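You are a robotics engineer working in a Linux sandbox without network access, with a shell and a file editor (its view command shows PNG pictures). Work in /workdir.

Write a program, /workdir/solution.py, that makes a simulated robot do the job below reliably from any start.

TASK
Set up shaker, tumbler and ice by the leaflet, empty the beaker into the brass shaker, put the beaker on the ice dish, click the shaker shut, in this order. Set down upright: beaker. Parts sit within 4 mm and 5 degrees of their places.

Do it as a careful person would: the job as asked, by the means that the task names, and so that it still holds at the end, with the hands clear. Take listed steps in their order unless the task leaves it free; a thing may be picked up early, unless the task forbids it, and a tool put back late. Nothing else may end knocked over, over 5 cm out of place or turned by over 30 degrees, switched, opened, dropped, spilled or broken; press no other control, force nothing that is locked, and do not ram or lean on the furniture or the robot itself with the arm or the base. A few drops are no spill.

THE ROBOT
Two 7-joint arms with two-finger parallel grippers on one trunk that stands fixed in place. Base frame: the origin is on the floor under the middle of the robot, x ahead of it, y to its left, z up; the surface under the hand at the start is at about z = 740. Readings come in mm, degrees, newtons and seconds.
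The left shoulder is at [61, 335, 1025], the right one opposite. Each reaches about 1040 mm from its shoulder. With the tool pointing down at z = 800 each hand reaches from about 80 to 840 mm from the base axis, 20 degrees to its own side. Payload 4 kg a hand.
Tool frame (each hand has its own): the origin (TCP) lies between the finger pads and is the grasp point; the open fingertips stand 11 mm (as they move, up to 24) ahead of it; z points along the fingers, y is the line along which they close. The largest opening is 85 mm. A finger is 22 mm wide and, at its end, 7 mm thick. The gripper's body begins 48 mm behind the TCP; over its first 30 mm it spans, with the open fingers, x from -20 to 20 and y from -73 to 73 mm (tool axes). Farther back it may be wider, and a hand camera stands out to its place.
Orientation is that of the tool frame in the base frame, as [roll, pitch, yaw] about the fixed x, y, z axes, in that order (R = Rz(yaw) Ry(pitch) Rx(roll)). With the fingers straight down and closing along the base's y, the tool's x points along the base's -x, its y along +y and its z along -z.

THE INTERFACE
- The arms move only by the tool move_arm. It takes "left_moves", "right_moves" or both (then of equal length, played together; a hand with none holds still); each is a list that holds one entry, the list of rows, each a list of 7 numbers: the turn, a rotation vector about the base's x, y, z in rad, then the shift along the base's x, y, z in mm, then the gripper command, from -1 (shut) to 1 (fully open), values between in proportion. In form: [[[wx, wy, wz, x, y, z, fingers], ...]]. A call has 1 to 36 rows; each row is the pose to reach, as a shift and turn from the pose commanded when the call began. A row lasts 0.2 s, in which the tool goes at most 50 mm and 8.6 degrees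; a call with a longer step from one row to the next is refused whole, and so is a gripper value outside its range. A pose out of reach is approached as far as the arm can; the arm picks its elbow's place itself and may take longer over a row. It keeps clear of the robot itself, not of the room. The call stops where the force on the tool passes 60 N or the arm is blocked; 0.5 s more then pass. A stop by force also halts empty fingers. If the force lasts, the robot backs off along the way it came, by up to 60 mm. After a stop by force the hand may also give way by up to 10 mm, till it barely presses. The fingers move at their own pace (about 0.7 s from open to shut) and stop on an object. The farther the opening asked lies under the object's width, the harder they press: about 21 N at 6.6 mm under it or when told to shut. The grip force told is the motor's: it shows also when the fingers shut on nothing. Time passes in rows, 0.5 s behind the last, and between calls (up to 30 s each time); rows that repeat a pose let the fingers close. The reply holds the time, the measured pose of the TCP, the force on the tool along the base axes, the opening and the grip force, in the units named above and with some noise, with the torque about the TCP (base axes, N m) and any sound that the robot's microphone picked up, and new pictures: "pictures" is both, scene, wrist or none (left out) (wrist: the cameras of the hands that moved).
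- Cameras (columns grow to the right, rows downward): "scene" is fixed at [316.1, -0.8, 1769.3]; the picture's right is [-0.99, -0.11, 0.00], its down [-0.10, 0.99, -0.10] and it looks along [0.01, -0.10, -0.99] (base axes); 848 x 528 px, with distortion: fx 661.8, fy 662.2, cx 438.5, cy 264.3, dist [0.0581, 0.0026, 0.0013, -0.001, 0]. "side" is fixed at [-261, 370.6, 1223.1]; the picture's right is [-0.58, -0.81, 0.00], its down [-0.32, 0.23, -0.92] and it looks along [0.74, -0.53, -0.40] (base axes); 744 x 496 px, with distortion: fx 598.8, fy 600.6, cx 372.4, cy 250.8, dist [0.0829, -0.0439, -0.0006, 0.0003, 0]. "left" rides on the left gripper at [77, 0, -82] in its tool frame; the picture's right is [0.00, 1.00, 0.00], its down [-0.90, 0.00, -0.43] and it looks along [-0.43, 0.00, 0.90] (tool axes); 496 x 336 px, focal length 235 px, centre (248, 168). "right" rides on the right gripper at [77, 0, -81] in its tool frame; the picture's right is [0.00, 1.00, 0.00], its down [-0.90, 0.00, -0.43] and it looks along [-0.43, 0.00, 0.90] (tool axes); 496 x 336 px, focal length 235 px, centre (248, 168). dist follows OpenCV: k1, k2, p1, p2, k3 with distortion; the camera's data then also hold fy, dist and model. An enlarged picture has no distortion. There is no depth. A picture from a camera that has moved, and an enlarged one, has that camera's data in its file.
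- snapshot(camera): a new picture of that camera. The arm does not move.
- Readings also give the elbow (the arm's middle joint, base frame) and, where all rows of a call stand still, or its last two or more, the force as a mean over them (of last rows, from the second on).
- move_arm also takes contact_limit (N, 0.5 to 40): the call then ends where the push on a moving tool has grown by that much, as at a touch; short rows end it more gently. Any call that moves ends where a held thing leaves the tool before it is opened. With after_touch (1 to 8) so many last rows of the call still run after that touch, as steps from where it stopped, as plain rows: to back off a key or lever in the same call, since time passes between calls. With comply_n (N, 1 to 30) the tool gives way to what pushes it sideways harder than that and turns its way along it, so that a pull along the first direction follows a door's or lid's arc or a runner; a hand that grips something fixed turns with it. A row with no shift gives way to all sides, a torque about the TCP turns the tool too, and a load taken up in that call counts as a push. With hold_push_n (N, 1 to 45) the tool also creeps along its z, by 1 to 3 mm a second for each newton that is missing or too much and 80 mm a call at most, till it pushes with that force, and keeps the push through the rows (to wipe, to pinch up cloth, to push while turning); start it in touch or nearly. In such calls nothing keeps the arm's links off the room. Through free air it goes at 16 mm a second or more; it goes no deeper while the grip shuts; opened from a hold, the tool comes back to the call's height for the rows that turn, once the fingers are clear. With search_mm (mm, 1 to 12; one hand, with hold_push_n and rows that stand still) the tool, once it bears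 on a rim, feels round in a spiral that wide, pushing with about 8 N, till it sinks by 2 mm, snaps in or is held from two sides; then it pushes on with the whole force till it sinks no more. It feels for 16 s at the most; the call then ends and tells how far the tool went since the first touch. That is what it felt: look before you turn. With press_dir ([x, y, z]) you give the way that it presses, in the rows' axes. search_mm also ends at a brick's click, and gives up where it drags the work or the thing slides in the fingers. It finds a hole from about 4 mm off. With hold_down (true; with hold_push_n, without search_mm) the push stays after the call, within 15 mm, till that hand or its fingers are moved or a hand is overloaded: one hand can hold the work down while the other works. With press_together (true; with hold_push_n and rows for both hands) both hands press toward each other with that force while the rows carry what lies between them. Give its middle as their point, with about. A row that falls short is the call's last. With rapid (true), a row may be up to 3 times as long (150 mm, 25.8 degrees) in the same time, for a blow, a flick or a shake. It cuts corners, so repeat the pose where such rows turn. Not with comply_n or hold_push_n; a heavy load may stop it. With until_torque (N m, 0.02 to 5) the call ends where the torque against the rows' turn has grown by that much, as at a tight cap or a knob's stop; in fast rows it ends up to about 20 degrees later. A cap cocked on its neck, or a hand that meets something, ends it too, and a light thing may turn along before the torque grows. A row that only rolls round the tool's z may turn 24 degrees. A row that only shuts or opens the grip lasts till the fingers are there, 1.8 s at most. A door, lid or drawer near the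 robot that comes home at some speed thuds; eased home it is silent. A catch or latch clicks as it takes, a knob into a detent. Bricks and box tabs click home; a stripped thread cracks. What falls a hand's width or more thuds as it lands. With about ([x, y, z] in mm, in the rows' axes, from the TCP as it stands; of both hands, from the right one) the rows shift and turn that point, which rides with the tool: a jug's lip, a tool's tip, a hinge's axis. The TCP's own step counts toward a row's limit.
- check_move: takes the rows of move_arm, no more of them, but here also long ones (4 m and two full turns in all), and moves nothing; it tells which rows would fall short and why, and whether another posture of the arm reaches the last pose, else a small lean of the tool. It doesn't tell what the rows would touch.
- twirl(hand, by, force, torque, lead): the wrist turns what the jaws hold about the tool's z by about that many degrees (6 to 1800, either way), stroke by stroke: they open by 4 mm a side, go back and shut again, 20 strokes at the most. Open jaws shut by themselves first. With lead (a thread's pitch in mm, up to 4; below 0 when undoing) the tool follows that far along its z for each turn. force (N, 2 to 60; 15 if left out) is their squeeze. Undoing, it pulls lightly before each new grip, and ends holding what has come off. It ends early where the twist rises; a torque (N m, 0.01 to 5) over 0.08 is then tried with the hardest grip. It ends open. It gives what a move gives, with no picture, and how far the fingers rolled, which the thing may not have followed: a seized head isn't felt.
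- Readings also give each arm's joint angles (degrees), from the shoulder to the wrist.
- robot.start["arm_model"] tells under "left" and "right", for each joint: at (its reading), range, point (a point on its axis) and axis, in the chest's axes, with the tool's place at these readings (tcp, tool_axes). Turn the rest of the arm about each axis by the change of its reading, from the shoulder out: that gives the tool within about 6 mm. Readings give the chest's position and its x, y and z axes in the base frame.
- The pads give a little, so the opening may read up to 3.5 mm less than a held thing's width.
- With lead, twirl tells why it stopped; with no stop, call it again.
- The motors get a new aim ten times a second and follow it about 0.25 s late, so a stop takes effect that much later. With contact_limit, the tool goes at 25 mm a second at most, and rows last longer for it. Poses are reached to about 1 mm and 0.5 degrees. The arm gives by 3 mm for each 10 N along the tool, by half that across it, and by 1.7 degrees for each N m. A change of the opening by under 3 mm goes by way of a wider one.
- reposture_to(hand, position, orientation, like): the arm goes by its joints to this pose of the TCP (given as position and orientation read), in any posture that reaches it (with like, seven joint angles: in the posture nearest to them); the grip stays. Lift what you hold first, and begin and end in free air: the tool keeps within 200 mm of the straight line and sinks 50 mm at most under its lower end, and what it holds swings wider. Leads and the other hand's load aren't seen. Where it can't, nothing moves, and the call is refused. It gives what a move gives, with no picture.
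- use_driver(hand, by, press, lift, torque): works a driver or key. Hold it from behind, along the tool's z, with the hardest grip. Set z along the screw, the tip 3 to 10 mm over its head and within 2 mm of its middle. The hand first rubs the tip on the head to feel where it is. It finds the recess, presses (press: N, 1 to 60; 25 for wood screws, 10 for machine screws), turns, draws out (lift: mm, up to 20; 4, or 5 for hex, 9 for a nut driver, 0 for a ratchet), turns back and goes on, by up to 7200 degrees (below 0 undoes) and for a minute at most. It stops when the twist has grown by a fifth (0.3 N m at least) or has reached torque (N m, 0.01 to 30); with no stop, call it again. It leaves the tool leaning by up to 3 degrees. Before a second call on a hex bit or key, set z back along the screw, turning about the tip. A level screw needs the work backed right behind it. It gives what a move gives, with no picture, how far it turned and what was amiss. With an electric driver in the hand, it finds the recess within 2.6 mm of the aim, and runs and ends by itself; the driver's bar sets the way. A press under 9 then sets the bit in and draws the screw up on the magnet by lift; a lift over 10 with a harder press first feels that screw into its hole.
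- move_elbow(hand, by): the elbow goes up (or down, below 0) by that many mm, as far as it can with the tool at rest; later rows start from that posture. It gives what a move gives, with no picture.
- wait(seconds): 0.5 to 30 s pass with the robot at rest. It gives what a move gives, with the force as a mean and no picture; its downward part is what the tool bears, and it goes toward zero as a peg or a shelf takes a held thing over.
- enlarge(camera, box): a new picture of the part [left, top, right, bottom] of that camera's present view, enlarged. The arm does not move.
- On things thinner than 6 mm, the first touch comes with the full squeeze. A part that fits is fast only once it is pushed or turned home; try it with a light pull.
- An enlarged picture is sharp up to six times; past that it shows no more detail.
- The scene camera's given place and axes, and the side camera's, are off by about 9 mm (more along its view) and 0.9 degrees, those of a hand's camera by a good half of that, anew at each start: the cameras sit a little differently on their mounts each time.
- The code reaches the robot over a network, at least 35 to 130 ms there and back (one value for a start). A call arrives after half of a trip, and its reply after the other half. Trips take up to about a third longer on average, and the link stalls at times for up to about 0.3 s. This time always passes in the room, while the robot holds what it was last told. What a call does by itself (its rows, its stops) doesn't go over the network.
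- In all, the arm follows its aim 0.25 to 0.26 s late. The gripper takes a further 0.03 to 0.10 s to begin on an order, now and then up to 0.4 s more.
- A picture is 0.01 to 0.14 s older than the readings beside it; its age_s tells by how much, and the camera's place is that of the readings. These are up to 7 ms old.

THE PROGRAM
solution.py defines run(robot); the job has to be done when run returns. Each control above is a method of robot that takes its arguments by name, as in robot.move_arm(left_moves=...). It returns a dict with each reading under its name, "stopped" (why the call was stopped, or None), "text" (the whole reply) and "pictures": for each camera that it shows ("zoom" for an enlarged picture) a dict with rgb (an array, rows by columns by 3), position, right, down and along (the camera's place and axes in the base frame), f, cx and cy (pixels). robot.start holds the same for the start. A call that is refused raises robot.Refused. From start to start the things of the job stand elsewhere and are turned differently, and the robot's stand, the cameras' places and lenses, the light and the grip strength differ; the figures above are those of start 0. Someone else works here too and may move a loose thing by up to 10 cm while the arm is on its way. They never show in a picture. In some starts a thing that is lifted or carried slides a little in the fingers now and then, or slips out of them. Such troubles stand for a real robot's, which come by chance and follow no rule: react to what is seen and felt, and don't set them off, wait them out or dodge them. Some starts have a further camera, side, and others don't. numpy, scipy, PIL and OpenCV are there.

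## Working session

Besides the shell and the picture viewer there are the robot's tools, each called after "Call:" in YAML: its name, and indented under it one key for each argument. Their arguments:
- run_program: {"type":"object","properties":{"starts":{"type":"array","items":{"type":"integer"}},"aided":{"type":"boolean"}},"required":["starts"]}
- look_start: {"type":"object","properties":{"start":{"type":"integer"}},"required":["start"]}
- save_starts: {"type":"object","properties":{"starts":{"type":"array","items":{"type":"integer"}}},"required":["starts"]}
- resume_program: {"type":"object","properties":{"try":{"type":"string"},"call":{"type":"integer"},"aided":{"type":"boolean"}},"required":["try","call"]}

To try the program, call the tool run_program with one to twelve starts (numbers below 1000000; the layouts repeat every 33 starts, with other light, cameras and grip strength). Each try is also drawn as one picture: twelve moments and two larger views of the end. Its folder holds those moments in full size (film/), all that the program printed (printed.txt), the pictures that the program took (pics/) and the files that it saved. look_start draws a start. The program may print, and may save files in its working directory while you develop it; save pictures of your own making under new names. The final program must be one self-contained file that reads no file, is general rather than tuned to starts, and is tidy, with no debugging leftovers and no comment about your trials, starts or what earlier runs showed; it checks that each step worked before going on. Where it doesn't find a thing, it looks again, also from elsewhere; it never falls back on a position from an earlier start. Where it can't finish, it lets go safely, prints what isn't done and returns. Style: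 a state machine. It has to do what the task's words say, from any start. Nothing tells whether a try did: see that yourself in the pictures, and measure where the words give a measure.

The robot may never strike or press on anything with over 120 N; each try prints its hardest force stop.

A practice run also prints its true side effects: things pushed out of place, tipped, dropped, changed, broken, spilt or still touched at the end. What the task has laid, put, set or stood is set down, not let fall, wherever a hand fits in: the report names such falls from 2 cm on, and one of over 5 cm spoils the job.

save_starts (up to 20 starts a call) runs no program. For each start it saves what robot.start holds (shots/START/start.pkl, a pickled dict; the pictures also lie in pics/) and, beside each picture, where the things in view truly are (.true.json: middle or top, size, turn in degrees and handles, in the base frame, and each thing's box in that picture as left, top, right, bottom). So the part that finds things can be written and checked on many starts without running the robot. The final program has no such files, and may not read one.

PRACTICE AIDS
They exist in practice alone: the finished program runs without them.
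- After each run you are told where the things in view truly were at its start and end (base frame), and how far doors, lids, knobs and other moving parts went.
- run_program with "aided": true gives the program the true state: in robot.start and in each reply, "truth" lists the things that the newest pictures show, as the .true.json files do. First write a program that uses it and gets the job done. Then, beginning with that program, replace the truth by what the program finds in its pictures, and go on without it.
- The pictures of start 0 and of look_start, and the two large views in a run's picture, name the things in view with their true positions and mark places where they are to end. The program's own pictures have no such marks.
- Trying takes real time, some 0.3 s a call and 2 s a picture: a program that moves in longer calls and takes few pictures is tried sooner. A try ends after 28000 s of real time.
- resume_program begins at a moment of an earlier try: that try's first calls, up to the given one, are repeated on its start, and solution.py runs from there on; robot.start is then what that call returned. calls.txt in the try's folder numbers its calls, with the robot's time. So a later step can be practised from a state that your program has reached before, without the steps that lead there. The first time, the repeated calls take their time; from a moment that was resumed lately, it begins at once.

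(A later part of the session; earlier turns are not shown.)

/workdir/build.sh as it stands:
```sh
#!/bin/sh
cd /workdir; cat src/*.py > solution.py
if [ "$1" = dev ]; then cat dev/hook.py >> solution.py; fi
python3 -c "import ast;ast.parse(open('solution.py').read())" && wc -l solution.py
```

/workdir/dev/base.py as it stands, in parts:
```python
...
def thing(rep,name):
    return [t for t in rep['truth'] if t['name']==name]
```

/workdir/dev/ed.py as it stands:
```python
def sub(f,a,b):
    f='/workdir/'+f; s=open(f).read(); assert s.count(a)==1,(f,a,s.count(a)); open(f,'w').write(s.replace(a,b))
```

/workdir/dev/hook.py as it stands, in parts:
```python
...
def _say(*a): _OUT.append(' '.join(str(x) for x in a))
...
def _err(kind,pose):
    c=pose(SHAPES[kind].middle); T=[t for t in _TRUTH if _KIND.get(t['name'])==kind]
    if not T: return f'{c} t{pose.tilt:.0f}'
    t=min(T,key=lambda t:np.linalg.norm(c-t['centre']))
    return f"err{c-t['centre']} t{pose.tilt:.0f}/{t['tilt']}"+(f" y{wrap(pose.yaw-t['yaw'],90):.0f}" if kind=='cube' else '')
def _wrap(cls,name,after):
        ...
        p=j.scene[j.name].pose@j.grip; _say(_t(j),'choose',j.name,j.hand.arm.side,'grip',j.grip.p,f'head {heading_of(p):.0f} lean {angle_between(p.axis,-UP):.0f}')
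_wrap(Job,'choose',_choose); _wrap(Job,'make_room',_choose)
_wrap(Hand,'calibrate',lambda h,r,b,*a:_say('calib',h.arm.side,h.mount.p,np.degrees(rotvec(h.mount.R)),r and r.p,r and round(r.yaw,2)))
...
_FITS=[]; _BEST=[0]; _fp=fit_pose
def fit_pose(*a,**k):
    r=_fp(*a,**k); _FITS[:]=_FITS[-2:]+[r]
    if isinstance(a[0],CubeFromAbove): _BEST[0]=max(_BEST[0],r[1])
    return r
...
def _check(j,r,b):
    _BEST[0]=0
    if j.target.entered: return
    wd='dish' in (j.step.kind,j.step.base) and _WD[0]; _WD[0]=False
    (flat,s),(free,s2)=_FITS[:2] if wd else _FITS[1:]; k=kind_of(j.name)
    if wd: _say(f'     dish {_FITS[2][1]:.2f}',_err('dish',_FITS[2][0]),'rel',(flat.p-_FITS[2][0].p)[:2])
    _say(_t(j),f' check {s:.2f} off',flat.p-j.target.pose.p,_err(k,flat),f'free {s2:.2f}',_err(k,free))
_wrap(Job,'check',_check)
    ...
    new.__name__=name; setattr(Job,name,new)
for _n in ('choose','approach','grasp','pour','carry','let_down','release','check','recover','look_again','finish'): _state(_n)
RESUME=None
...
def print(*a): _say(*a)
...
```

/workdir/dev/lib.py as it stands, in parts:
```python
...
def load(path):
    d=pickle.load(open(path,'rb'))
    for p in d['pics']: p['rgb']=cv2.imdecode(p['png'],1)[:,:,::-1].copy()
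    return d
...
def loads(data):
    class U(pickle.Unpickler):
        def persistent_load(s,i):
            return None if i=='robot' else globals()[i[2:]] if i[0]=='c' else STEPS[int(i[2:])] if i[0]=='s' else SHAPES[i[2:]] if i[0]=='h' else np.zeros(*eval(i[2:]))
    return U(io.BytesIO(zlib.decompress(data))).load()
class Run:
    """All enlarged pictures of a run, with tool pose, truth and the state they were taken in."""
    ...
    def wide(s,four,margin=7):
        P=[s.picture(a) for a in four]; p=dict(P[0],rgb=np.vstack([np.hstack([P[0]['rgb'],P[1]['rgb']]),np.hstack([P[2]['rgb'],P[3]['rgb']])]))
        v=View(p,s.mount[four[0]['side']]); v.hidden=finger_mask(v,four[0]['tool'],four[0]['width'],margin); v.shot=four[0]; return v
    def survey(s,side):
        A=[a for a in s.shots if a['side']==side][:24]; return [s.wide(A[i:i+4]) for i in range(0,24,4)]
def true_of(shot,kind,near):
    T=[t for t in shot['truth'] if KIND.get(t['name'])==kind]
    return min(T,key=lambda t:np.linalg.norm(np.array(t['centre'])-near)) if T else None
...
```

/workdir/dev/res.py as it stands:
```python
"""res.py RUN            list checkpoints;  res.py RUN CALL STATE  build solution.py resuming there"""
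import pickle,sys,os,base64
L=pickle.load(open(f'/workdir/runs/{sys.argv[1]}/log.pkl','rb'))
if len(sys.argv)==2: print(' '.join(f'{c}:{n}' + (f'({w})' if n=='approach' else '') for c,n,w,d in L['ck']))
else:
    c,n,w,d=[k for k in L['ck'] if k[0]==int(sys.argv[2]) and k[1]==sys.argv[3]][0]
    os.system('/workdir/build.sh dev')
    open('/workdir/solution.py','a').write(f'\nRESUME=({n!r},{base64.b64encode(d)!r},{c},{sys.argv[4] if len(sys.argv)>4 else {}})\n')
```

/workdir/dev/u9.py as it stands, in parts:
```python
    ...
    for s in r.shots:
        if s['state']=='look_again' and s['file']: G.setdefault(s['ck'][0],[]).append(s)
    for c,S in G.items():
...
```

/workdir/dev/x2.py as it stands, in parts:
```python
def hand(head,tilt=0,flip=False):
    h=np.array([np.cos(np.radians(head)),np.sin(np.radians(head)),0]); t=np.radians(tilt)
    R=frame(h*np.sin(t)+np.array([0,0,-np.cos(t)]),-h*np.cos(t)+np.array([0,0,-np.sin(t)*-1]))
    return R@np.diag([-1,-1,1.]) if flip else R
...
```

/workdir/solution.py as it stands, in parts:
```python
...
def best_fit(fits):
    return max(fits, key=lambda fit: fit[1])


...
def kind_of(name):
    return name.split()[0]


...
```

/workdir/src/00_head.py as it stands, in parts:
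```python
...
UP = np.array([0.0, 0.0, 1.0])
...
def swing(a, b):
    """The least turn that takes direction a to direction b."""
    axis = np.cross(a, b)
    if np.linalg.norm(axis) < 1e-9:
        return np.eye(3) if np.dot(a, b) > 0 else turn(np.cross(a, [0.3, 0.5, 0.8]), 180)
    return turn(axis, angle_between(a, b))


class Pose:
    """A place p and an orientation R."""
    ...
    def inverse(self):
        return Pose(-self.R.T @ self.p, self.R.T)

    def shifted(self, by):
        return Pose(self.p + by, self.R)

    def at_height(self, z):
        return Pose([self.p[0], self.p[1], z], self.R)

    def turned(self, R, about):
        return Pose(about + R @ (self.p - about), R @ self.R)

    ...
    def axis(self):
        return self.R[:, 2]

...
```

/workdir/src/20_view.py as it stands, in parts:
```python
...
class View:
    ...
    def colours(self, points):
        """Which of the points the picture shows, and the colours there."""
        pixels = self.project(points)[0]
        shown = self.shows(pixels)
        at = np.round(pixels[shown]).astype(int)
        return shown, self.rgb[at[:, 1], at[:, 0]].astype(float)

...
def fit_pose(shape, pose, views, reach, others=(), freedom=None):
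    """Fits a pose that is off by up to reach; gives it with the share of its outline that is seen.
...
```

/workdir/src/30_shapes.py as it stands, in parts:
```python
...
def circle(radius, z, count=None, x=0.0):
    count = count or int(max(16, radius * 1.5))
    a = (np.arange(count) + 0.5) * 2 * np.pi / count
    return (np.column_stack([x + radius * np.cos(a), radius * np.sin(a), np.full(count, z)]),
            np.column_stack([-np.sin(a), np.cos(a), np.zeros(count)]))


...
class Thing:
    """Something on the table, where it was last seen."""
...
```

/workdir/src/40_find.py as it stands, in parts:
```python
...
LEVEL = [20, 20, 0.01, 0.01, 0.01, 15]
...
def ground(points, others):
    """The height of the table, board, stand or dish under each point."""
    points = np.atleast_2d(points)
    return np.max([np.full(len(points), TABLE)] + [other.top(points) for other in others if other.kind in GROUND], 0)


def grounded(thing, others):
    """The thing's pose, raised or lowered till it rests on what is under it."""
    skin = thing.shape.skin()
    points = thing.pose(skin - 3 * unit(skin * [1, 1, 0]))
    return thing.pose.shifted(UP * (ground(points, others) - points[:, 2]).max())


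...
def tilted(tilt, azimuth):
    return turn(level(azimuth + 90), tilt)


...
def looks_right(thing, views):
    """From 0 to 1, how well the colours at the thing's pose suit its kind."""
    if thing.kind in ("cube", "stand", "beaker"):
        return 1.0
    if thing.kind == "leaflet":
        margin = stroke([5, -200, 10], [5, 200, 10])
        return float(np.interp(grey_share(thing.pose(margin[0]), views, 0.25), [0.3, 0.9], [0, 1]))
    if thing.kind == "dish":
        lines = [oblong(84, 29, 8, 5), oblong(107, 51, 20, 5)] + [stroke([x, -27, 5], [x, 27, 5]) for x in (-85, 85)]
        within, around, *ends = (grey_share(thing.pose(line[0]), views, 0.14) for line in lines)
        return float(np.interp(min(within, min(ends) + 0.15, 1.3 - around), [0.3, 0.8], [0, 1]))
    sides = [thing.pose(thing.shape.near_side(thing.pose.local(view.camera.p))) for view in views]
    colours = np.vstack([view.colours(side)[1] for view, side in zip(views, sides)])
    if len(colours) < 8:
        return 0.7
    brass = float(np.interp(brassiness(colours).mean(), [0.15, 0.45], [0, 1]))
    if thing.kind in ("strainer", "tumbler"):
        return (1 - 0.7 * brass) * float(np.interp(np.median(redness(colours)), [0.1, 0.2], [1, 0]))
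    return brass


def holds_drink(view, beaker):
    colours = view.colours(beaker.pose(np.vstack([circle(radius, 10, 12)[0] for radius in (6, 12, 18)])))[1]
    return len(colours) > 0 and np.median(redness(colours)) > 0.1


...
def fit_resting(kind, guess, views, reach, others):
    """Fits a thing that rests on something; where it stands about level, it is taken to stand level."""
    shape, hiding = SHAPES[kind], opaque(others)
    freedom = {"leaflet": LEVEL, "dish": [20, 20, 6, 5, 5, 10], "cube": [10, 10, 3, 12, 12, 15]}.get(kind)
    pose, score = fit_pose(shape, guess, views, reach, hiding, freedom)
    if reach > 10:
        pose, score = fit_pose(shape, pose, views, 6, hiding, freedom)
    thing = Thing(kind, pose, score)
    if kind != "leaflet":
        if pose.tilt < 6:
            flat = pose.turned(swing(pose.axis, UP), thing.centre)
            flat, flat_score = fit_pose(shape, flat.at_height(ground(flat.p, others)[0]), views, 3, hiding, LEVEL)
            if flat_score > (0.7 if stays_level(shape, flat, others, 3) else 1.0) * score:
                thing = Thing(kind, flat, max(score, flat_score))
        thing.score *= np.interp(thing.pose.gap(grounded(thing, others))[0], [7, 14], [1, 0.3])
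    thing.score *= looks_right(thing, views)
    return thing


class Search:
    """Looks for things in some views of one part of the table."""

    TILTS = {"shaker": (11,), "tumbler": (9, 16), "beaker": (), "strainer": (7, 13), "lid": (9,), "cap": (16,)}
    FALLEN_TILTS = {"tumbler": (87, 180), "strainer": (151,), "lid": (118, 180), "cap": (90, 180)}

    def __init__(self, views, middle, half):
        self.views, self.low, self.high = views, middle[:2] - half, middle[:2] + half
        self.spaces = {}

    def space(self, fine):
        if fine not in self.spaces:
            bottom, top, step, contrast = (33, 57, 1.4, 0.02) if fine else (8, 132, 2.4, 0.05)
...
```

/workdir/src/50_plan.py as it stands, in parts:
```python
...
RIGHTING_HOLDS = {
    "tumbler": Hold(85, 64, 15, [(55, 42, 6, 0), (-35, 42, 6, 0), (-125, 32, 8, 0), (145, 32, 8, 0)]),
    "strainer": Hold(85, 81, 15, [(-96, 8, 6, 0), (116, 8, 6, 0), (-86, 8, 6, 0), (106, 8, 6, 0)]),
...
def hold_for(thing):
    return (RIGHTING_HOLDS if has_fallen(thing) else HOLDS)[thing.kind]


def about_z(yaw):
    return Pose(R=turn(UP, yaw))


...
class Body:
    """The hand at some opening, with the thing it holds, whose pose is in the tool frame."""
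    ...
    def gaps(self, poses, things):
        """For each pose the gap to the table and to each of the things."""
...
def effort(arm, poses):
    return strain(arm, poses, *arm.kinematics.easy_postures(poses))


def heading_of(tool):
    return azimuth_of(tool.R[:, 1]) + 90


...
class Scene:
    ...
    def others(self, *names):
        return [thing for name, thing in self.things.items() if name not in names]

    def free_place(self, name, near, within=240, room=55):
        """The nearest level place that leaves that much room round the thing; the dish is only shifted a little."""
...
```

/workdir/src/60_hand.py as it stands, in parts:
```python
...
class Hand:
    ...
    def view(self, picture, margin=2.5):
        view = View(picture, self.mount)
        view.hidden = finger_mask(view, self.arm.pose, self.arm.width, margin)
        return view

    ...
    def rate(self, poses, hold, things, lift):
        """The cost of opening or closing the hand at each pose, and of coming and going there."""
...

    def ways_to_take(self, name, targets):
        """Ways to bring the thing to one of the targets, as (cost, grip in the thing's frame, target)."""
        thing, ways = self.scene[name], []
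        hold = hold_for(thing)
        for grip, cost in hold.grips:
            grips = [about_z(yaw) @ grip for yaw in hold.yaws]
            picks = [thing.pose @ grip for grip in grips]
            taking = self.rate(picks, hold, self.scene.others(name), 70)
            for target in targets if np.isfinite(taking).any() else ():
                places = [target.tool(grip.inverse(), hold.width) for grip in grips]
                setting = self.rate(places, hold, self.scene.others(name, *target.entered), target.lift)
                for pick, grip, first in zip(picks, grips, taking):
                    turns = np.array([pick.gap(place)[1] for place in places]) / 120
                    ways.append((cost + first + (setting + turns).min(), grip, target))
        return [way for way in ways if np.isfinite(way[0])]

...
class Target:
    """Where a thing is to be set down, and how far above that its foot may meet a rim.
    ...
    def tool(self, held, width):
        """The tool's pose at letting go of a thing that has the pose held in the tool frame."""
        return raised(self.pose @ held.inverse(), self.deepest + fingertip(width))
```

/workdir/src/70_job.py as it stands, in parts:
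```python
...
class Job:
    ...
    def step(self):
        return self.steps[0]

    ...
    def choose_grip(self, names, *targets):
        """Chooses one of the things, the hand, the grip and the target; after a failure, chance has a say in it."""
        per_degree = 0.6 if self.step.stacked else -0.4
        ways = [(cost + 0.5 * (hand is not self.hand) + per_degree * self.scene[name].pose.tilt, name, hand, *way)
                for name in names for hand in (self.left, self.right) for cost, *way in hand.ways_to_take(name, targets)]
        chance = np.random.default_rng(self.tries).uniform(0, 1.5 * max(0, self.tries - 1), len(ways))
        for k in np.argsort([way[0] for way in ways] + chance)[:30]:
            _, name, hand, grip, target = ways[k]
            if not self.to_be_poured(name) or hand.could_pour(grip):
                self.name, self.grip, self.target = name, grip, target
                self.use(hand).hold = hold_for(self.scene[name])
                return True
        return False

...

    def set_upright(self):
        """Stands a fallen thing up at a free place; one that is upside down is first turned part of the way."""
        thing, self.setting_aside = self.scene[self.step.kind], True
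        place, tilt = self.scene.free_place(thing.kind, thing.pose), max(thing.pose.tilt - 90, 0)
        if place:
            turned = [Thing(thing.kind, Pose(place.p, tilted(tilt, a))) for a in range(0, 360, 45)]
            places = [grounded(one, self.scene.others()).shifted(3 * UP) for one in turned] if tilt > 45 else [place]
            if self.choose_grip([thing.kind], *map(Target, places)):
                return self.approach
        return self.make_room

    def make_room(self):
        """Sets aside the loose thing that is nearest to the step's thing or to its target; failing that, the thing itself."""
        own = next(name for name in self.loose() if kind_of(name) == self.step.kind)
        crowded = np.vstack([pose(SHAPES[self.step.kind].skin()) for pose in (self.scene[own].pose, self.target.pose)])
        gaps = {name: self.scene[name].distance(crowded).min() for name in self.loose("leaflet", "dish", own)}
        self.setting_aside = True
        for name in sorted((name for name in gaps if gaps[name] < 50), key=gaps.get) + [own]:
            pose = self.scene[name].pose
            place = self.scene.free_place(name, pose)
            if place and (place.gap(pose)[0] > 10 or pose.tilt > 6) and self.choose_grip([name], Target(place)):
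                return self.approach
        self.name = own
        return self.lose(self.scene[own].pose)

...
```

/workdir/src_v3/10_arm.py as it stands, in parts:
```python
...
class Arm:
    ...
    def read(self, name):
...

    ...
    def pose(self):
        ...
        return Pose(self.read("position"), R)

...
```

View /workdir/v/a.png

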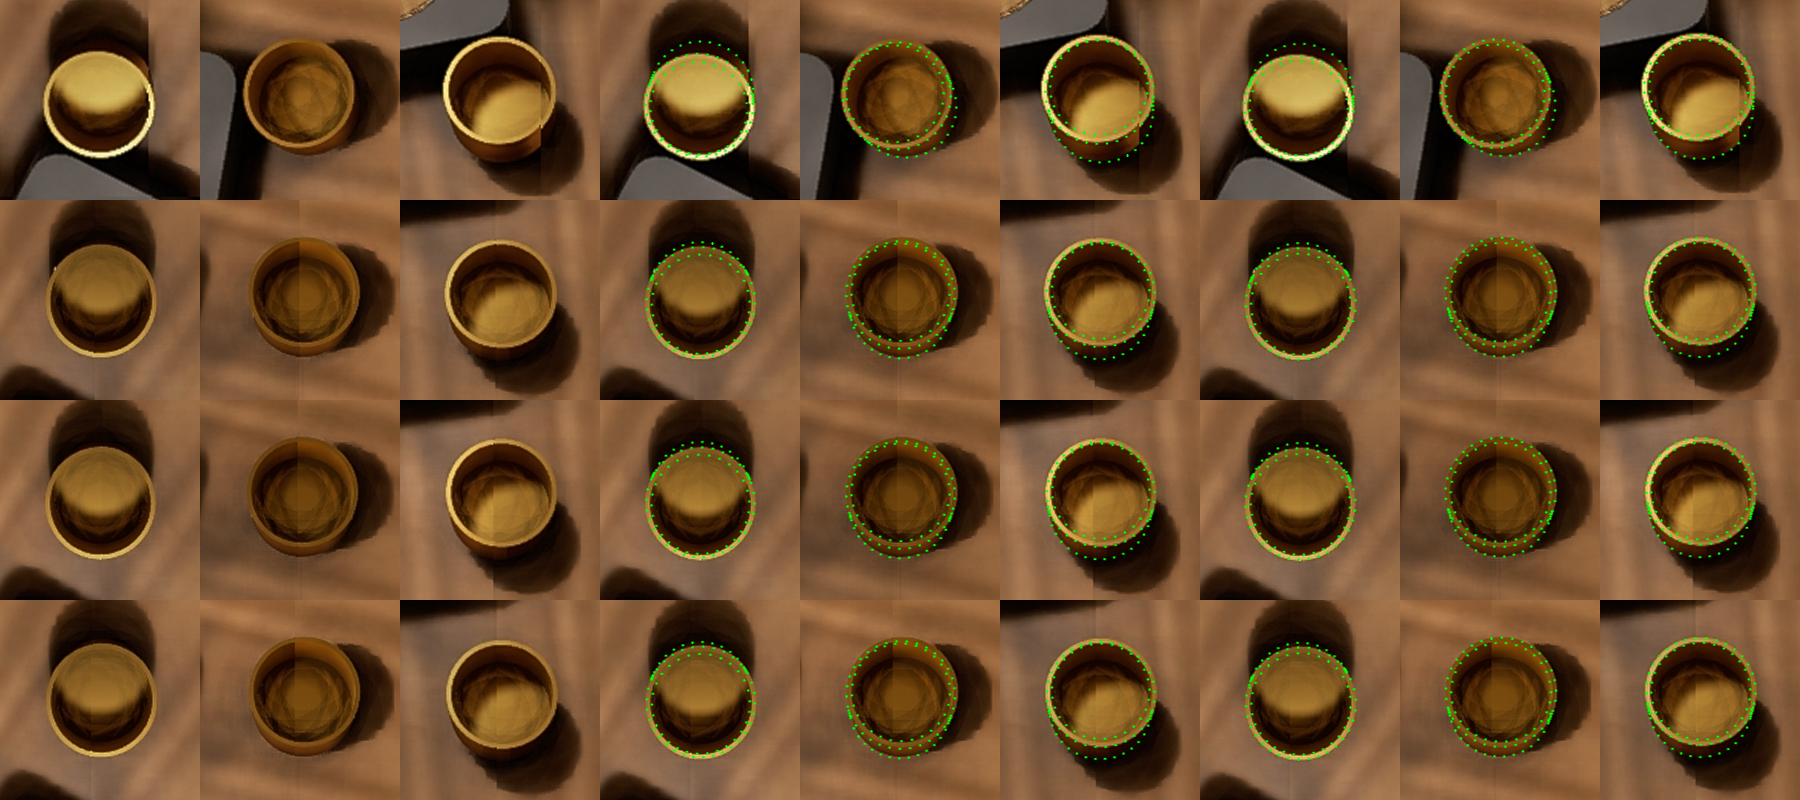

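```bash
cd /workdir && cat > dev/u10.py <<'E'
from lib import *
import sys
def even(V,c):
    disc=np.vstack([circle(r,0,16)[0] for r in (6,12,17)])+c+11.8*UP
    out=[]
    for v in V:
        col=v.colours(disc)[1]
        if len(col)>30: lo,hi=np.percentile(col[:,0],[10,90]); out.append((lo+10)/(hi+10))
    return out
for name in sys.argv[1:]:
    try: r=Run(name)
    except Exception as e: print(name,e); continue
    G={}
    for s in r.shots:
        if s['state']=='look_again' and s['file']: G.setdefault(s['ck'][0],[]).append(s)
    try:
        V=r.survey('left')+r.survey('right'); t=[a for a in (true_of(s,'cap',np.zeros(3)) for s in r.shots[:48]) if a][0]
        e=even(V,np.array(t['centre'],float)); print(name,'survey',t['tilt'],f'{np.median(e):.2f}',np.array(e))
    except Exception as e: print(name,repr(e)[:60])
    for c,S in G.items():
        j=loads(S[0]['ck'][3])
        if j.last_seen is None or j.looks or len(S)>12 or j.name!='cap': continue
        V=[r.wide(S[i:i+4]) for i in range(0,len(S),4)]; t=true_of(S[0],'cap',np.zeros(3)) or true_of(S[-1],'cap',np.zeros(3))
        e=even(V,np.array(t['centre'],float)); print(name,c,t['tilt'],f'{np.median(e):.2f}',np.array(e))
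E
python3 dev/u10.py $(ls runs | grep -E '^03[1-3]|^028') 2>&1 | cut -c1-150
```

```text
028_start102 survey 18 0.75 [0.82 0.57 0.86 0.69]
028_start104 survey 0 0.89 [0.84 0.89 0.91]
028_start124 survey 0 0.83 [0.89 0.88 0.81 0.73 0.83]
028_start128 survey 16 0.74 [0.85 0.76 0.86 0.73 0.55 0.65 0.54 0.74 0.8 ]
028_start129 survey 0 0.91 [0.92 0.88 0.9  0.94]
028_start82 survey 0 0.90 [0.93 0.9  0.87 0.88 0.95]
028_start98 survey 0 0.81 [0.98 0.73 0.9  0.73]
028_start99 survey 0 0.88 [0.81 0.81 0.78 0.88 0.99 0.96 0.88 0.9  0.87]
031_start108 survey 0 0.87 [0.9  0.85]
031_start113 survey 0 0.81 [0.96 0.9  0.75 0.74 0.73 0.88]
031_start114 survey 0 0.89 [0.91 0.93 0.82 0.85 0.89]
031_start117 survey 0 0.74 [0.77 0.74 0.74 0.64 0.74 0.72 0.75 0.71]
031_start118 survey 0 0.83 [0.86 0.83 0.83]
031_start119 survey 16 0.73 [0.76 0.62 0.8  0.71]
031_start120 survey 21 0.64 [0.87 0.84 0.75 0.71 0.54 0.58 0.49 0.56 0.63 0.64]
031_start120 331 0 1.00 [1.   0.88 1.  ]
032_start138 survey 0 0.82 [0.69 0.83 0.82]
032_start139 survey 0 0.85 [0.83 0.85 0.91 0.78 0.64 0.99 1.   0.9  0.53 0.86]
032_start140 survey 0 0.87 [0.87 0.87 0.89]
032_start144 survey 0 0.87 [0.95 0.81 0.87 0.79 0.95]
032_start149 survey 0 0.82 [0.81 0.82 0.89]
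032_start154 survey 0 0.87 [0.89 0.82 0.88 0.96 0.85 0.63 0.8  0.91]
032_start155 survey 16 0.80 [0.91 0.91 0.8  0.79 0.6  0.61 0.56 0.82 0.82]
033_start156 survey 18 0.58 [0.81 0.65 0.82 0.75 0.51 0.6  0.54 0.5  0.56 0.57]
033_start156 318 0 0.81 [0.81 0.88 0.73]
033_start158 survey 0 0.89 [0.89 0.93 0.68 0.87 0.89]
033_start159 survey 0 0.83 [0.96 0.88 0.68 0.83 0.75 0.67 0.92]
033_start159 351 180 0.26 [0.21 0.4  0.26]
033_start159 450 180 0.24 [0.24 0.43 0.22]
033_start159 563 180 0.29 [0.29 0.42 0.2 ]
033_start159 676 180 0.27 [0.27 0.45 0.19]
033_start159 789 180 0.27 [0.27 0.44 0.22]
033_start159 902 180 0.27 [0.27 0.46 0.21]
033_start159 1004 180 0.26 [0.26 0.42 0.22]
033_start160 survey 21 0.90 [0.91 0.78 0.9 ]
033_start163 survey 0 0.90 [0.96 0.93 0.79 0.82 0.9 ]
033_start188 survey 16 0.78 [0.8  0.77 0.86 0.9  0.63 0.67 0.64 0.78 0.91]
033_start188 347 0 0.99 [1.   0.87 0.99]
033_start221 survey 16 0.75 [0.8  0.91 0.75 0.74 0.57 0.59 0.61 0.88 0.82]
```

```bash
cd /workdir && cat > /tmp/e.py <<'E'
exec(open('dev/ed.py').read())
sub('src/40_find.py','''    if len(colours) < 8:
        return 0.7
''','''    colours = colours[colours[:, 0] < 250]
    if len(colours) < 8:
        return 0.7
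''')
sub('src/40_find.py','''def holds_drink(''','''def right_way_up(cap, views):
    """How well the cap's upper end suits its pose: its top is evenly bright, and its hollow is not."""
    upright = cap.pose.axis[2] > 0
    disc = cap.pose(np.vstack([circle(radius, cap.shape.height * upright, 16)[0] for radius in (6, 12, 17)]))
    reds = [view.colours(disc)[1][:, 0] + 10 for view in views]
    evenness = [np.percentile(red, 10) / np.percentile(red, 90) for red in reds if len(red) > 30]
    if not evenness or abs(cap.pose.axis[2]) < 0.7:
        return 0.9
    return float(np.interp(np.median(evenness), [0.3, 0.6], [0.7, 1] if upright else [1, 0.6]))


def holds_drink(''')
sub('src/40_find.py','''        if pose.tilt < 6:
            flat = pose.turned(swing(pose.axis, UP), thing.centre)
            flat, flat_score = fit_pose(shape, flat.at_height(ground(flat.p, others)[0]), views, 3, hiding, LEVEL)
''','''        if not 6 < pose.tilt < 174:
            flat = pose.turned(swing(pose.axis, np.sign(pose.axis[2]) * UP), thing.centre)
            flat = flat.at_height(ground(flat.p, others)[0] + shape.height * (pose.tilt > 90))
            flat, flat_score = fit_pose(shape, flat, views, 3, hiding, LEVEL)
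''')
sub('src/40_find.py','''    thing.score *= looks_right(thing, views)
    return thing
''','''    thing.score *= looks_right(thing, views) * (right_way_up(thing, views) if kind == "cap" else 1)
    return thing
''')
sub('src/40_find.py','"tumbler": (87, 180)','"tumbler": (87,)')
sub('src/50_plan.py','[(55, 42, 6, 0), (-35, 42, 6, 0), (-125, 32, 8, 0), (145, 32, 8, 0)]','[(55, 42, 6, 0), (-35, 42, 6, 0)]')
E
python3 /tmp/e.py && cat dev/ed.py && python3 dev/u8.py 033_start159 033_start188 033_start156 031_start120 028_start129 028_start99 033_start158 032_start149 027_start69 027_start71 027_start95 027_start82 2>&1 | cut -c1-170
```

```text
def sub(f,a,b):
    f='/workdir/'+f; s=open(f).read(); assert s.count(a)==1,(f,a,s.count(a)); open(f,'w').write(s.replace(a,b))
033_start159 275 strainer 0 | up 0.77 t0 [ 0.7 -1.2  0.5] | fallen 0.45 t157 [ 3.9 -1.8 -2.1] 4s
033_start159 351 cap 180 | up 0.39 t18 [ 0.4  1.9 -0.1] | fallen 0.66 t180 [ 0.3 -1.4 -0.2] 4s
033_start159 450 cap 180 | up 0.39 t0 [ 0.2 -0.8 -0.2] | fallen 0.67 t180 [ 0.1 -1.1 -0.2] 3s
033_start159 563 cap 180 | up 0.44 t0 [ 0.1 -0.2 -0.2] | fallen 0.69 t180 [ 0.1 -0.5 -0.2] 3s
033_start159 676 cap 180 | up 0.38 t7 [-0.2 -0.   0.7] | fallen 0.70 t180 [ 0.3 -1.3 -0.2] 3s
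033_start159 789 cap 180 | up 0.44 t0 [ 0.1 -0.9 -0.2] | fallen 0.68 t180 [ 0.1 -1.5 -0.2] 3s
033_start159 902 cap 180 | up 0.44 t0 [ 0.  -0.3 -0.2] | fallen 0.68 t180 [ 0.1 -0.8 -0.2] 3s
033_start159 1004 cap 180 | up 0.42 t0 [ 0.8 -1.  -0.2] | fallen 0.67 t180 [ 0.9 -1.5 -0.2] 3s
033_start188 347 cap 0 | up 0.70 t0 [ 0.8  0.3 -0.2] | fallen 0.36 t180 [ 1.  -0.5 -0.2] 4s
033_start156 318 cap 0 | up 0.65 t0 [-1.2  0.4 -0.2] | fallen 0.38 t180 [-1.1  0.7 -0.2] 4s
031_start120 331 cap 0 | up 0.72 t0 [-0.9 -0.6 -0.1] | fallen 0.36 t180 [-0.7 -1.3 -0.2] 3s
028_start129 123 tumbler 0 | up 0.46 t0 [ 0.5 -0.2 -0.3] | fallen 0.23 t87 [-55.1 145.7  -5.8] 3s
028_start99 139 tumbler 0 | up 0.64 t0 [ 0.3  0.6 -0.3] | fallen 0.11 t84 [ -22.9 -194.2  -32.4] 3s
033_start158 272 strainer 16 | up 0.26 t0 [-1.1 -1.5 -8.5] | fallen 0.26 t154 [  5.4   0.1 -19. ] 4s
032_start149 414 lid 8 | up 0.66 t7 [-0.3  0.8  0.3] | fallen 0.23 t122 [  7.2   2.4 -11.8] 4s
027_start69 298 lid 7 | up 0.68 t7 [-0.6 -0.7  0.4] | fallen 0.23 t124 [ 13.    0.5 -12.4] 4s
027_start71 353 lid 8 | up 0.65 t8 [0.2 0.2 1.3] | fallen 0.17 t172 [ -8.6 -21.9  -6.2] 4s
027_start95 280 strainer 0 | up 0.65 t0 [-0.6  0.4  0.5] | fallen 0.34 t151 [-6.5 -6.4 -6.7] 3s
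027_start82 96 tumbler 10 | up 0.67 t10 [ 0.3  0.5 -0.5] | fallen 0.29 t87 [-126.2  163.3    0.7] 3s
027_start82 117 tumbler 10 | up 0.66 t10 [ 0.2  0.4 -0.9] | fallen 0.30 t82 [-128.3  164.    -0.7] 3s
027_start82 138 tumbler 10 | up 0.67 t10 [ 0.3  0.4 -0.1] | fallen 0.29 t82 [-127.6  162.4    1.8] 3s
027_start82 159 tumbler 10 | up 0.67 t9 [ 0.3  0.3 -0.3] | fallen 0.33 t90 [-127.3  158.1    7.8] 3s
```

```bash
cd /workdir && grep -n -A12 "slipped" runs/033_start158/log.txt | cut -c1-220; python3 dev/res.py 033_start159 | cut -c1-900
```

```text
76:Trouble: the strainer slipped out of the fingers
77-   reposture right
78-[426s #292] stock stand 1.00 [367.  31. 760.] t0 | leaflet 0.36 [665.  33. 806.] t0 | lid 0.60 [ 230. -119.  775.] t8 | cap 0.66 [ 503. -132.  752.] t0 | strainer 0.66 [ 410. -306.  763.] t17
79-[426s #292] choose strainer right grip [ 0.  0. 35.] head 4 lean 17
80-  #295 hover 0.75 moved [-1.  -0.3 -0. ] err[-1.5  0.8  0.7] t17/16
81-  #300 held 0.69 w15.8 prior err[-1.6 -0.4  0.1] t16/16 fit err[-2.4  1.   0.1] t16/16
82-  #303 held 0.66 w15.2 prior err[-2.6  0.5 -4.6] t0/0 fit err[-1.8  0.5  0.4] t0/0
83-     base shaker 0.55 [ 0.2  0.1 -0. ] err[-0.   1.4 -0.5] t0/0
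84-  #307 down [-0.6 -0.2  0.2] head 15 miss 0 [ 0.4  0.7 -0.1]
85-[458s #315]  check 0.75 off [ 0.3 -0.4  0. ] err[-0.7  1.  -0.2] t0/0 free 0.76 err[-0.7  0.9 -0.3] t1/0
86-Done: the strainer in the shaker
87-[458s #315] choose lid right grip [ 3.6  0.  63.5] head -0 lean 7
88-  #318 hover 0.61 moved [-1.4  0.5  0. ] err[-1.4  1.9 -0.4] t8/8
91:choose 91:approach(shaker) 98:grasp 102:carry 109:let_down 114:let_down 117:release 119:check 127:choose 129:approach(tumbler) 132:grasp 136:carry 141:let_down 144:release 146:check 152:choose 152:approach(cube 2) 155:grasp 159:carry 164:let_down 168:release 170:check 174:choose 176:approach(cube 1) 179:grasp 183:carry 188:let_down 192:release 194:check 198:choose 198:approach(cube 3) 201:grasp 205:carry 210:let_down 214:release 216:check 220:choose 220:check 228:choose 228:approach(beaker) 233:grasp 237:pour 248:carry 253:let_down 256:release 258:check 266:choose 268:approach(strainer) 271:grasp 274:recover 275:look_again 293:choose 293:approach(strainer) 296:grasp 300:carry 305:let_down 308:release 310:check 316:choose 316:approach(lid) 319:grasp 323:carry 328:let_down 333:release 335:check 341:choose 341:approach(cap) 344:grasp 348:carry 351:recover 351:look_again 369:choose 369:ap
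```

```bash
cd /workdir && cat > /tmp/e.py <<'E'
exec(open('dev/ed.py').read())
sub('dev/hook.py',"_wrap(Job,'choose',_choose); _wrap(Job,'make_room',_choose)","for _n in ('choose','make_room','choose_for_dish','set_upright'): _wrap(Job,_n,_choose)")
sub('dev/hook.py',"_FITS[:]=_FITS[-2:]+[r]","_FITS[:]=_FITS[-40:]+[r]")
sub('dev/hook.py',"""    (flat,s),(free,s2)=_FITS[:2] if wd else _FITS[1:]; k=kind_of(j.name)
    if wd: _say(f'     dish {_FITS[2][1]:.2f}',_err('dish',_FITS[2][0]),'rel',(flat.p-_FITS[2][0].p)[:2])
""","""    (flat,s),(free,s2)=_FITS[-23:-21] if wd else _FITS[-2:]; k=kind_of(j.name)
    if wd: d=best_fit(_FITS[-21:]); _say(f'     dish {d[1]:.2f}',_err('dish',d[0]),'rel',(flat.p-d[0].p)[:2])
""")
sub('dev/hook.py',"'look_again','finish')","'look_again','finish','set_upright')")
E
python3 /tmp/e.py && python3 dev/res.py 033_start159 351 look_again && python3 -c "import ast;ast.parse(open('solution.py').read())"; tail -3 runs/033_start159/calls.txt; sed -n 345,353p runs/033_start159/calls.txt
```

```text
2313 solution.py
1116 1319.6 s move_arm
1117 1319.9 s check_move
1118 1323.6 s move_arm
345 483.1 s move_arm
346 486.0 s move_arm
347 487.5 s move_arm
348 489.1 s move_arm
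349 489.1 s enlarge
350 489.8 s check_move
351 492.0 s move_arm
352 492.3 s check_move
353 495.0 s move_arm
```

Call:
resume_program:
  try: "033_start159"
  call: 351
  aided: true

```text
start 159: the program ran to its end; ended at 638 s after 144 calls; force stops 0; side effects: none; picture: runs/034_start159/film.png
truly, at the start (base frame, mm): brass shaker middle [593.0, 106.0, 809.0], turned -20.0 degrees; low tumbler middle [641.0, -156.0, 782.0], turned -12.0 degrees; big ice cube middle [455.0, 220.0, 772.0], turned -3.0 degrees; big ice cube middle [455.0, 158.0, 772.0], turned 4.0 degrees; big ice cube middle [455.0, 96.0, 772.0], turned -1.0 degrees; beaker middle [651.0, 241.0, 796.0], turned 28.0 degrees; ice dish middle [455.0, 158.0, 754.0], turned -90.0 degrees; strainer insert middle [577.0, -445.0, 753.0], turned 155.0 degrees; domed shaker lid middle [648.0, -20.0, 776.0], turned 90.0 degrees; shaker cap middle [568.0, -291.0, 762.0], turned -81.0 degrees; slate stand middle [518.0, -70.0, 760.0], turned -90.0 degrees; shaker board middle [518.0, -70.0, 745.0], turned -90.0 degrees
truly, at the end (base frame, mm): brass shaker middle [517.0, -23.0, 817.0], turned -36.0 degrees; low tumbler middle [519.0, -125.0, 794.0], turned 26.0 degrees; big ice cube middle [521.0, -24.0, 817.0], turned -1.0 degrees; big ice cube middle [518.0, -126.0, 784.0], turned 0.0 degrees; big ice cube middle [523.0, -23.0, 780.0], turned 0.0 degrees; beaker middle [455.0, 157.0, 810.0], turned 13.0 degrees; ice dish middle [455.0, 158.0, 754.0], turned -90.0 degrees; strainer insert middle [516.0, -23.0, 882.0], turned 153.0 degrees; domed shaker lid middle [517.0, -23.0, 896.0], turned 98.0 degrees; shaker cap middle [560.0, -236.0, 773.0], turned 180.0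 degrees
Trouble: the cap has fallen over
Trouble: the cap has fallen over
Trouble: the cap has fallen over
Trouble: the cap has fallen over
Trouble: the cap has fallen over
Trouble: the cap has fallen over
Trouble: the cap has fallen over
Not done: the cap clicked on real 176 mem 190
```

```bash
cd /workdir && cut -c1-260 runs/034_start159/log.txt | head -40
```

```text
[497s #369] stock stand 1.00 [519. -71. 760.] t0 | leaflet 0.61 [ 773. -146.  806.] t0 | cap 0.66 [ 558. -194.  762.] t180
Trouble: the cap has fallen over
[497s #369] choose cap right grip [-1.9 -7.2 -4.1] head -75 lean 35
  #372 hover 0.75 moved [ 0.4 -0.2  0. ] err[ 1.  -1.6 -0.1] t180/180
  #377 held 0.71 w46.4 prior err[-0.2 -1.1 -0.4] t180/180 fit err[-0.1  0.3 -1. ] t180/180
  #380 held 0.70 w46.4 prior err[-0.1  1.   0.1] t91/91 fit err[ 1.   0.4 -0.2] t91/91
  #383 down [-1.   0.4  1.4] head 90 miss 0 [ 0.4 -0.3  0.2]
[546s #403] stock stand 1.00 [519. -71. 760.] t0 | leaflet 0.61 [ 773. -146.  806.] t0 | cap 0.65 [ 560. -237.  774.] t90
Trouble: the cap has fallen over
[563s #421] stock stand 1.00 [519. -71. 760.] t0 | leaflet 0.61 [ 773. -146.  806.] t0 | cap 0.57 [ 560. -237.  774.] t90
Trouble: the cap has fallen over
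[579s #439] stock stand 1.00 [519. -71. 760.] t0 | leaflet 0.61 [ 773. -146.  806.] t0 | cap 0.58 [ 560. -237.  774.] t90
Trouble: the cap has fallen over
[596s #457] stock stand 1.00 [519. -71. 760.] t0 | leaflet 0.61 [ 773. -146.  806.] t0 | cap 0.56 [ 560. -237.  774.] t90
Trouble: the cap has fallen over
[613s #475] stock stand 1.00 [519. -71. 760.] t0 | leaflet 0.61 [ 773. -146.  806.] t0 | cap 0.58 [ 560. -237.  774.] t90
Trouble: the cap has fallen over
[629s #493] stock stand 1.00 [519. -71. 760.] t0 | leaflet 0.61 [ 773. -146.  806.] t0 | cap 0.55 [ 560. -237.  774.] t90
Trouble: the cap has fallen over
Not done: the cap clicked on
```

```bash
cd /workdir && cat > dev/u11.py <<'E'
from lib import *
r=pickle.load(open('/workdir/runs/034_start159/log.pkl','rb'))
c=[k for k in r['ck'] if k[1]=='set_upright'][1]; j=loads(c[3])
t=j.scene['cap']; print(t.pose.p,t.pose.axis,t.centre)
place=j.scene.free_place('cap',t.pose); print(place and place.p)
tg=Target(place); hold=hold_for(t)
for h in (j.left,j.right):
  for grip,cost in hold.grips:
    grips=[about_z(y)@grip for y in hold.yaws]; picks=[t.pose@g for g in grips]
    a=h.rate(picks,hold,j.scene.others('cap'),70); pl=[tg.tool(g.inverse(),hold.width) for g in grips]; b=h.rate(pl,hold,j.scene.others('cap'),tg.lift)
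    g=Body(hold.opening).gaps(picks,j.scene.others('cap')); g2=Body(hold.width).gaps(picks,j.scene.others('cap')); k=np.minimum(g,g2).min(1).argmax()
    print(h.arm.side,np.isfinite(a).sum(),np.isfinite(b).sum(),g[k],g2[k],effort(h.arm,[picks[k]]),heading_of(picks[k]),picks[k].axis, Body(hold.width).gaps(pl,j.scene.others('cap')).min(1).max())
E
python3 dev/u11.py
```

```text
[ 560.   -249.08  773.66] [ 0.  1. -0.] [ 560.05 -237.23  773.65]
[ 560.   -249.08  750.  ]
left 0 3 [-2.14  6.97 -3.65 47.67 70.   35.88 10.1  46.91 46.67 16.72 70.   54.02 52.68] [ 2.39  6.97 -3.59 47.67 70.   35.88 10.1  46.91 46.67 16.72 70.   54.02 52.68] [inf] 89.72921618254054 [-0.58 -0.57 -0.58] 3.676833557141034
left 0 5 [ 3.71 21.54 -3.93 70.   70.   20.05 -1.57 37.01 31.97 18.31 70.   20.73 19.3 ] [ 6.55 17.98 -3.44 70.   70.   20.05 -1.57 37.01 31.97 18.31 70.   20.73 19.3 ] [0.83] 269.7460331189629 [-0.29 -0.82 -0.5 ] 3.817794722695348
left 0 0 [23.83 59.88 13.83 70.   70.   70.   70.   70.   70.   70.   70.   70.   70.  ] [20.48 57.31 10.48 70.   70.   70.   70.   70.   70.   70.   70.   70.   70.  ] [inf] 269.76900530440366 [ 0.    0.57 -0.82] -226.6351060988502
left 0 0 [22.18 62.01 12.18 70.   70.   70.   70.   70.   70.   70.   70.   70.   70.  ] [19.83 58.39  9.84 70.   70.   70.   70.   70.   70.   70.   70.   70.   70.  ] [inf] 89.76900530440369 [ 0.    0.82 -0.57] -307.1839055024964
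right 0 6 [-2.14  6.97 -3.65 47.67 70.   35.88 10.1  46.91 46.67 16.72 70.   54.02 52.68] [ 2.39  6.97 -3.59 47.67 70.   35.88 10.1  46.91 46.67 16.72 70.   54.02 52.68] [inf] 89.72921618254054 [-0.58 -0.57 -0.58] 3.676833557141034
right 0 16 [ 3.71 21.54 -3.93 70.   70.   20.05 -1.57 37.01 31.97 18.31 70.   20.73 19.3 ] [ 6.55 17.98 -3.44 70.   70.   20.05 -1.57 37.01 31.97 18.31 70.   20.73 19.3 ] [4.53] 269.7460331189629 [-0.29 -0.82 -0.5 ] 3.817794722695348
right 3 0 [23.83 59.88 13.83 70.   70.   70.   70.   70.   70.   70.   70.   70.   70.  ] [20.48 57.31 10.48 70.   70.   70.   70.   70.   70.   70.   70.   70.   70.  ] [0.36] 269.76900530440366 [ 0.    0.57 -0.82] -226.6351060988502
right 3 0 [22.18 62.01 12.18 70.   70.   70.   70.   70.   70.   70.   70.   70.   70.  ] [19.83 58.39  9.84 70.   70.   70.   70.   70.   70.   70.   70.   70.   70.  ] [1.23] 89.76900530440369 [ 0.    0.82 -0.57] -307.1839055024964
```

```bash
cd /workdir && cat > /tmp/e.py <<'E'
exec(open('dev/ed.py').read())
s=open('src/70_job.py').read()
a=s.index('    def set_upright(self):'); b=s.index('    def make_room(self):')
s=s[:a]+'''    def set_upright(self):
        """Stands a fallen thing up at a free place; if no grip does that, it is first laid so that one will."""
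        name, self.setting_aside = self.step.kind, True
        place, tilt = self.scene.free_place(name, self.scene[name].pose), self.scene[name].pose.tilt
        if place is None:
            return self.make_room
        if self.choose_grip([name], Target(place)):
            return self.approach
        laid = [Thing(name, Pose(place.p, tilted(tilt - 90 * (tilt > 135), a))) for a in range(0, 360, 45)]
        laid = [Thing(name, grounded(thing, self.scene.others()).shifted(3 * UP)) for thing in laid]
        handy = [thing for thing in laid
                 if any(hand.ways_to_take(name, thing, [Target(place)]) for hand in (self.left, self.right))]
        return self.approach if self.choose_grip([name], *(Target(thing.pose) for thing in handy or laid)) else self.make_room

'''+s[b:]
open('src/70_job.py','w').write(s)
sub('src/70_job.py','''                for name in names for hand in (self.left, self.right) for cost, *way in hand.ways_to_take(name, targets)]''','''                for name, hand in product(names, (self.left, self.right))
                for cost, *way in hand.ways_to_take(name, self.scene[name], targets)]''')
sub('src/60_hand.py','''    def ways_to_take(self, name, targets):
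        """Ways to bring the thing to one of the targets, as (cost, grip in the thing's frame, target)."""
        thing, ways = self.scene[name], []
        hold = hold_for(thing)
''','''    def ways_to_take(self, name, thing, targets):
        """Ways to bring the thing of that name to one of the targets, as (cost, grip in the thing's frame, target)."""
        hold, ways = hold_for(thing), []
''')
E
python3 /tmp/e.py && python3 dev/res.py 033_start159 351 look_again
```

```text
2316 solution.py
```

Call:
resume_program:
  try: "033_start159"
  call: 351
  aided: true

```text
start 159: the program ran to its end; ended at 635 s after 113 calls; force stops 0; side effects: none; picture: runs/035_start159/film.png
truly, at the start (base frame, mm): brass shaker middle [593.0, 106.0, 809.0], turned -20.0 degrees; low tumbler middle [641.0, -156.0, 782.0], turned -12.0 degrees; big ice cube middle [455.0, 220.0, 772.0], turned -3.0 degrees; big ice cube middle [455.0, 158.0, 772.0], turned 4.0 degrees; big ice cube middle [455.0, 96.0, 772.0], turned -1.0 degrees; beaker middle [651.0, 241.0, 796.0], turned 28.0 degrees; ice dish middle [455.0, 158.0, 754.0], turned -90.0 degrees; strainer insert middle [577.0, -445.0, 753.0], turned 155.0 degrees; domed shaker lid middle [648.0, -20.0, 776.0], turned 90.0 degrees; shaker cap middle [568.0, -291.0, 762.0], turned -81.0 degrees; slate stand middle [518.0, -70.0, 760.0], turned -90.0 degrees; shaker board middle [518.0, -70.0, 745.0], turned -90.0 degrees
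truly, at the end (base frame, mm): brass shaker middle [517.0, -23.0, 817.0], turned -36.0 degrees; low tumbler middle [519.0, -125.0, 794.0], turned 26.0 degrees; big ice cube middle [518.0, -126.0, 784.0], turned 0.0 degrees; beaker middle [455.0, 157.0, 810.0], turned 13.0 degrees; ice dish middle [455.0, 158.0, 754.0], turned -90.0 degrees; domed shaker lid middle [517.0, -23.0, 896.0], turned 98.0 degrees; shaker cap middle [517.0, -23.0, 919.0], turned 98.0 degrees
Trouble: the cap has fallen over
Trouble: the cap has fallen over
The job is done. real 178 mem 188
```

```bash
cd /workdir && cut -c1-200 runs/035_start159/log.txt | head -40; cat runs/035_start159/printed.txt | tail -3; grep -h "side effects" -r runs/033_start159/*.txt | head
```

```text
[497s #369] stock stand 1.00 [519. -71. 760.] t0 | leaflet 0.61 [ 773. -146.  806.] t0 | cap 0.69 [ 558. -194.  762.] t180
Trouble: the cap has fallen over
[497s #369] choose cap right grip [ -0.  -10.6  -1. ] head 90 lean 55
  #372 hover 0.66 moved [-0.1  0.7  0. ] err[ 0.7 -0.7 -0.1] t180/180
  #377 held 0.80 w46.3 prior err[-0.4 -0.  -0.6] t180/180 fit err[ 0.3 -0.   1.1] t180/180
  #380 held 0.80 w46.3 prior err[ 0.9 -1.6  0.1] t89/89 fit err[ 1.1 -1.   0. ] t89/89
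  #383 down [ 0.  -0.3  1.5] head -45 miss 0 [ 0.3 -0.4  0.1]
[546s #403] stock stand 1.00 [519. -71. 760.] t0 | leaflet 0.61 [ 773. -146.  806.] t0 | cap 0.65 [ 549. -239.  774.] t90
Trouble: the cap has fallen over
[546s #403] choose cap right grip [ 7.5 -7.5 25. ] head 136 lean 35
  #406 hover 0.76 moved [ 0.  -0.5  0. ] err[ 0.5 -1.9  0.9] t90/90
  #411 held 0.73 w46.3 prior err[ 1.1 -1.   0.6] t90/90 fit err[ 0.9 -1.2 -0.1] t90/90
  #414 held 0.77 w46.3 prior err[-0.2  0.5 -1.5] t0/0 fit err[0.5 0.3 0.6] t0/0
  #417 down [-1.  -0.5  0.6] head 106 miss 0 [ 0.  -0.5  1.3]
[589s #437] stock stand 1.00 [519. -71. 760.] t0 | leaflet 0.61 [ 773. -146.  806.] t0 | cap 0.65 [ 557. -255.  762.] t1
[589s #437] choose cap right grip [ 0.  0. 32.] head 46 lean 1
  #440 hover 0.76 moved [-0.1  0.1  0. ] err[ 1.  -0.8  0.1] t1/0
  #445 held 0.77 w46.8 prior err[ 0.3 -0.7  0.3] t1/0 fit err[ 1.  -1.1 -0.6] t1/0
  #448 held 0.71 w46.6 prior err[ 0.8 -0.4 -1.1] t0/1 fit err[ 1.  -0.7 -0.9] t0/1
     base lid 0.60 [-0.5  0.1  0. ] err[ 0.3 -1.1 -0.2] t0/0
  #452 down [0.5 0.1 1.4] head 60 miss 0 [-0.4 -0.6  0.5]
   #453 stopped in row 13 (right hand): TOUCH's line, as far along as  ['heard: snap'] [515.8 -26.3 937.7] [-0.9 -0.5  0.5] 46.6
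[630s #462]  check 0.68 off [0.3 0.4 0. ] err[ 0.6 -0.8 -0.3] t0/0 free 0.73 err[ 0.5 -0.9  0.8] t0/0
Done: the cap clicked on
The job is done.
Trouble: the cap has fallen over
Trouble: the cap has fallen over
The job is done. real 178 mem 188
```

```bash
cd /workdir && ./build.sh dev
```

```text
2316 solution.py
```

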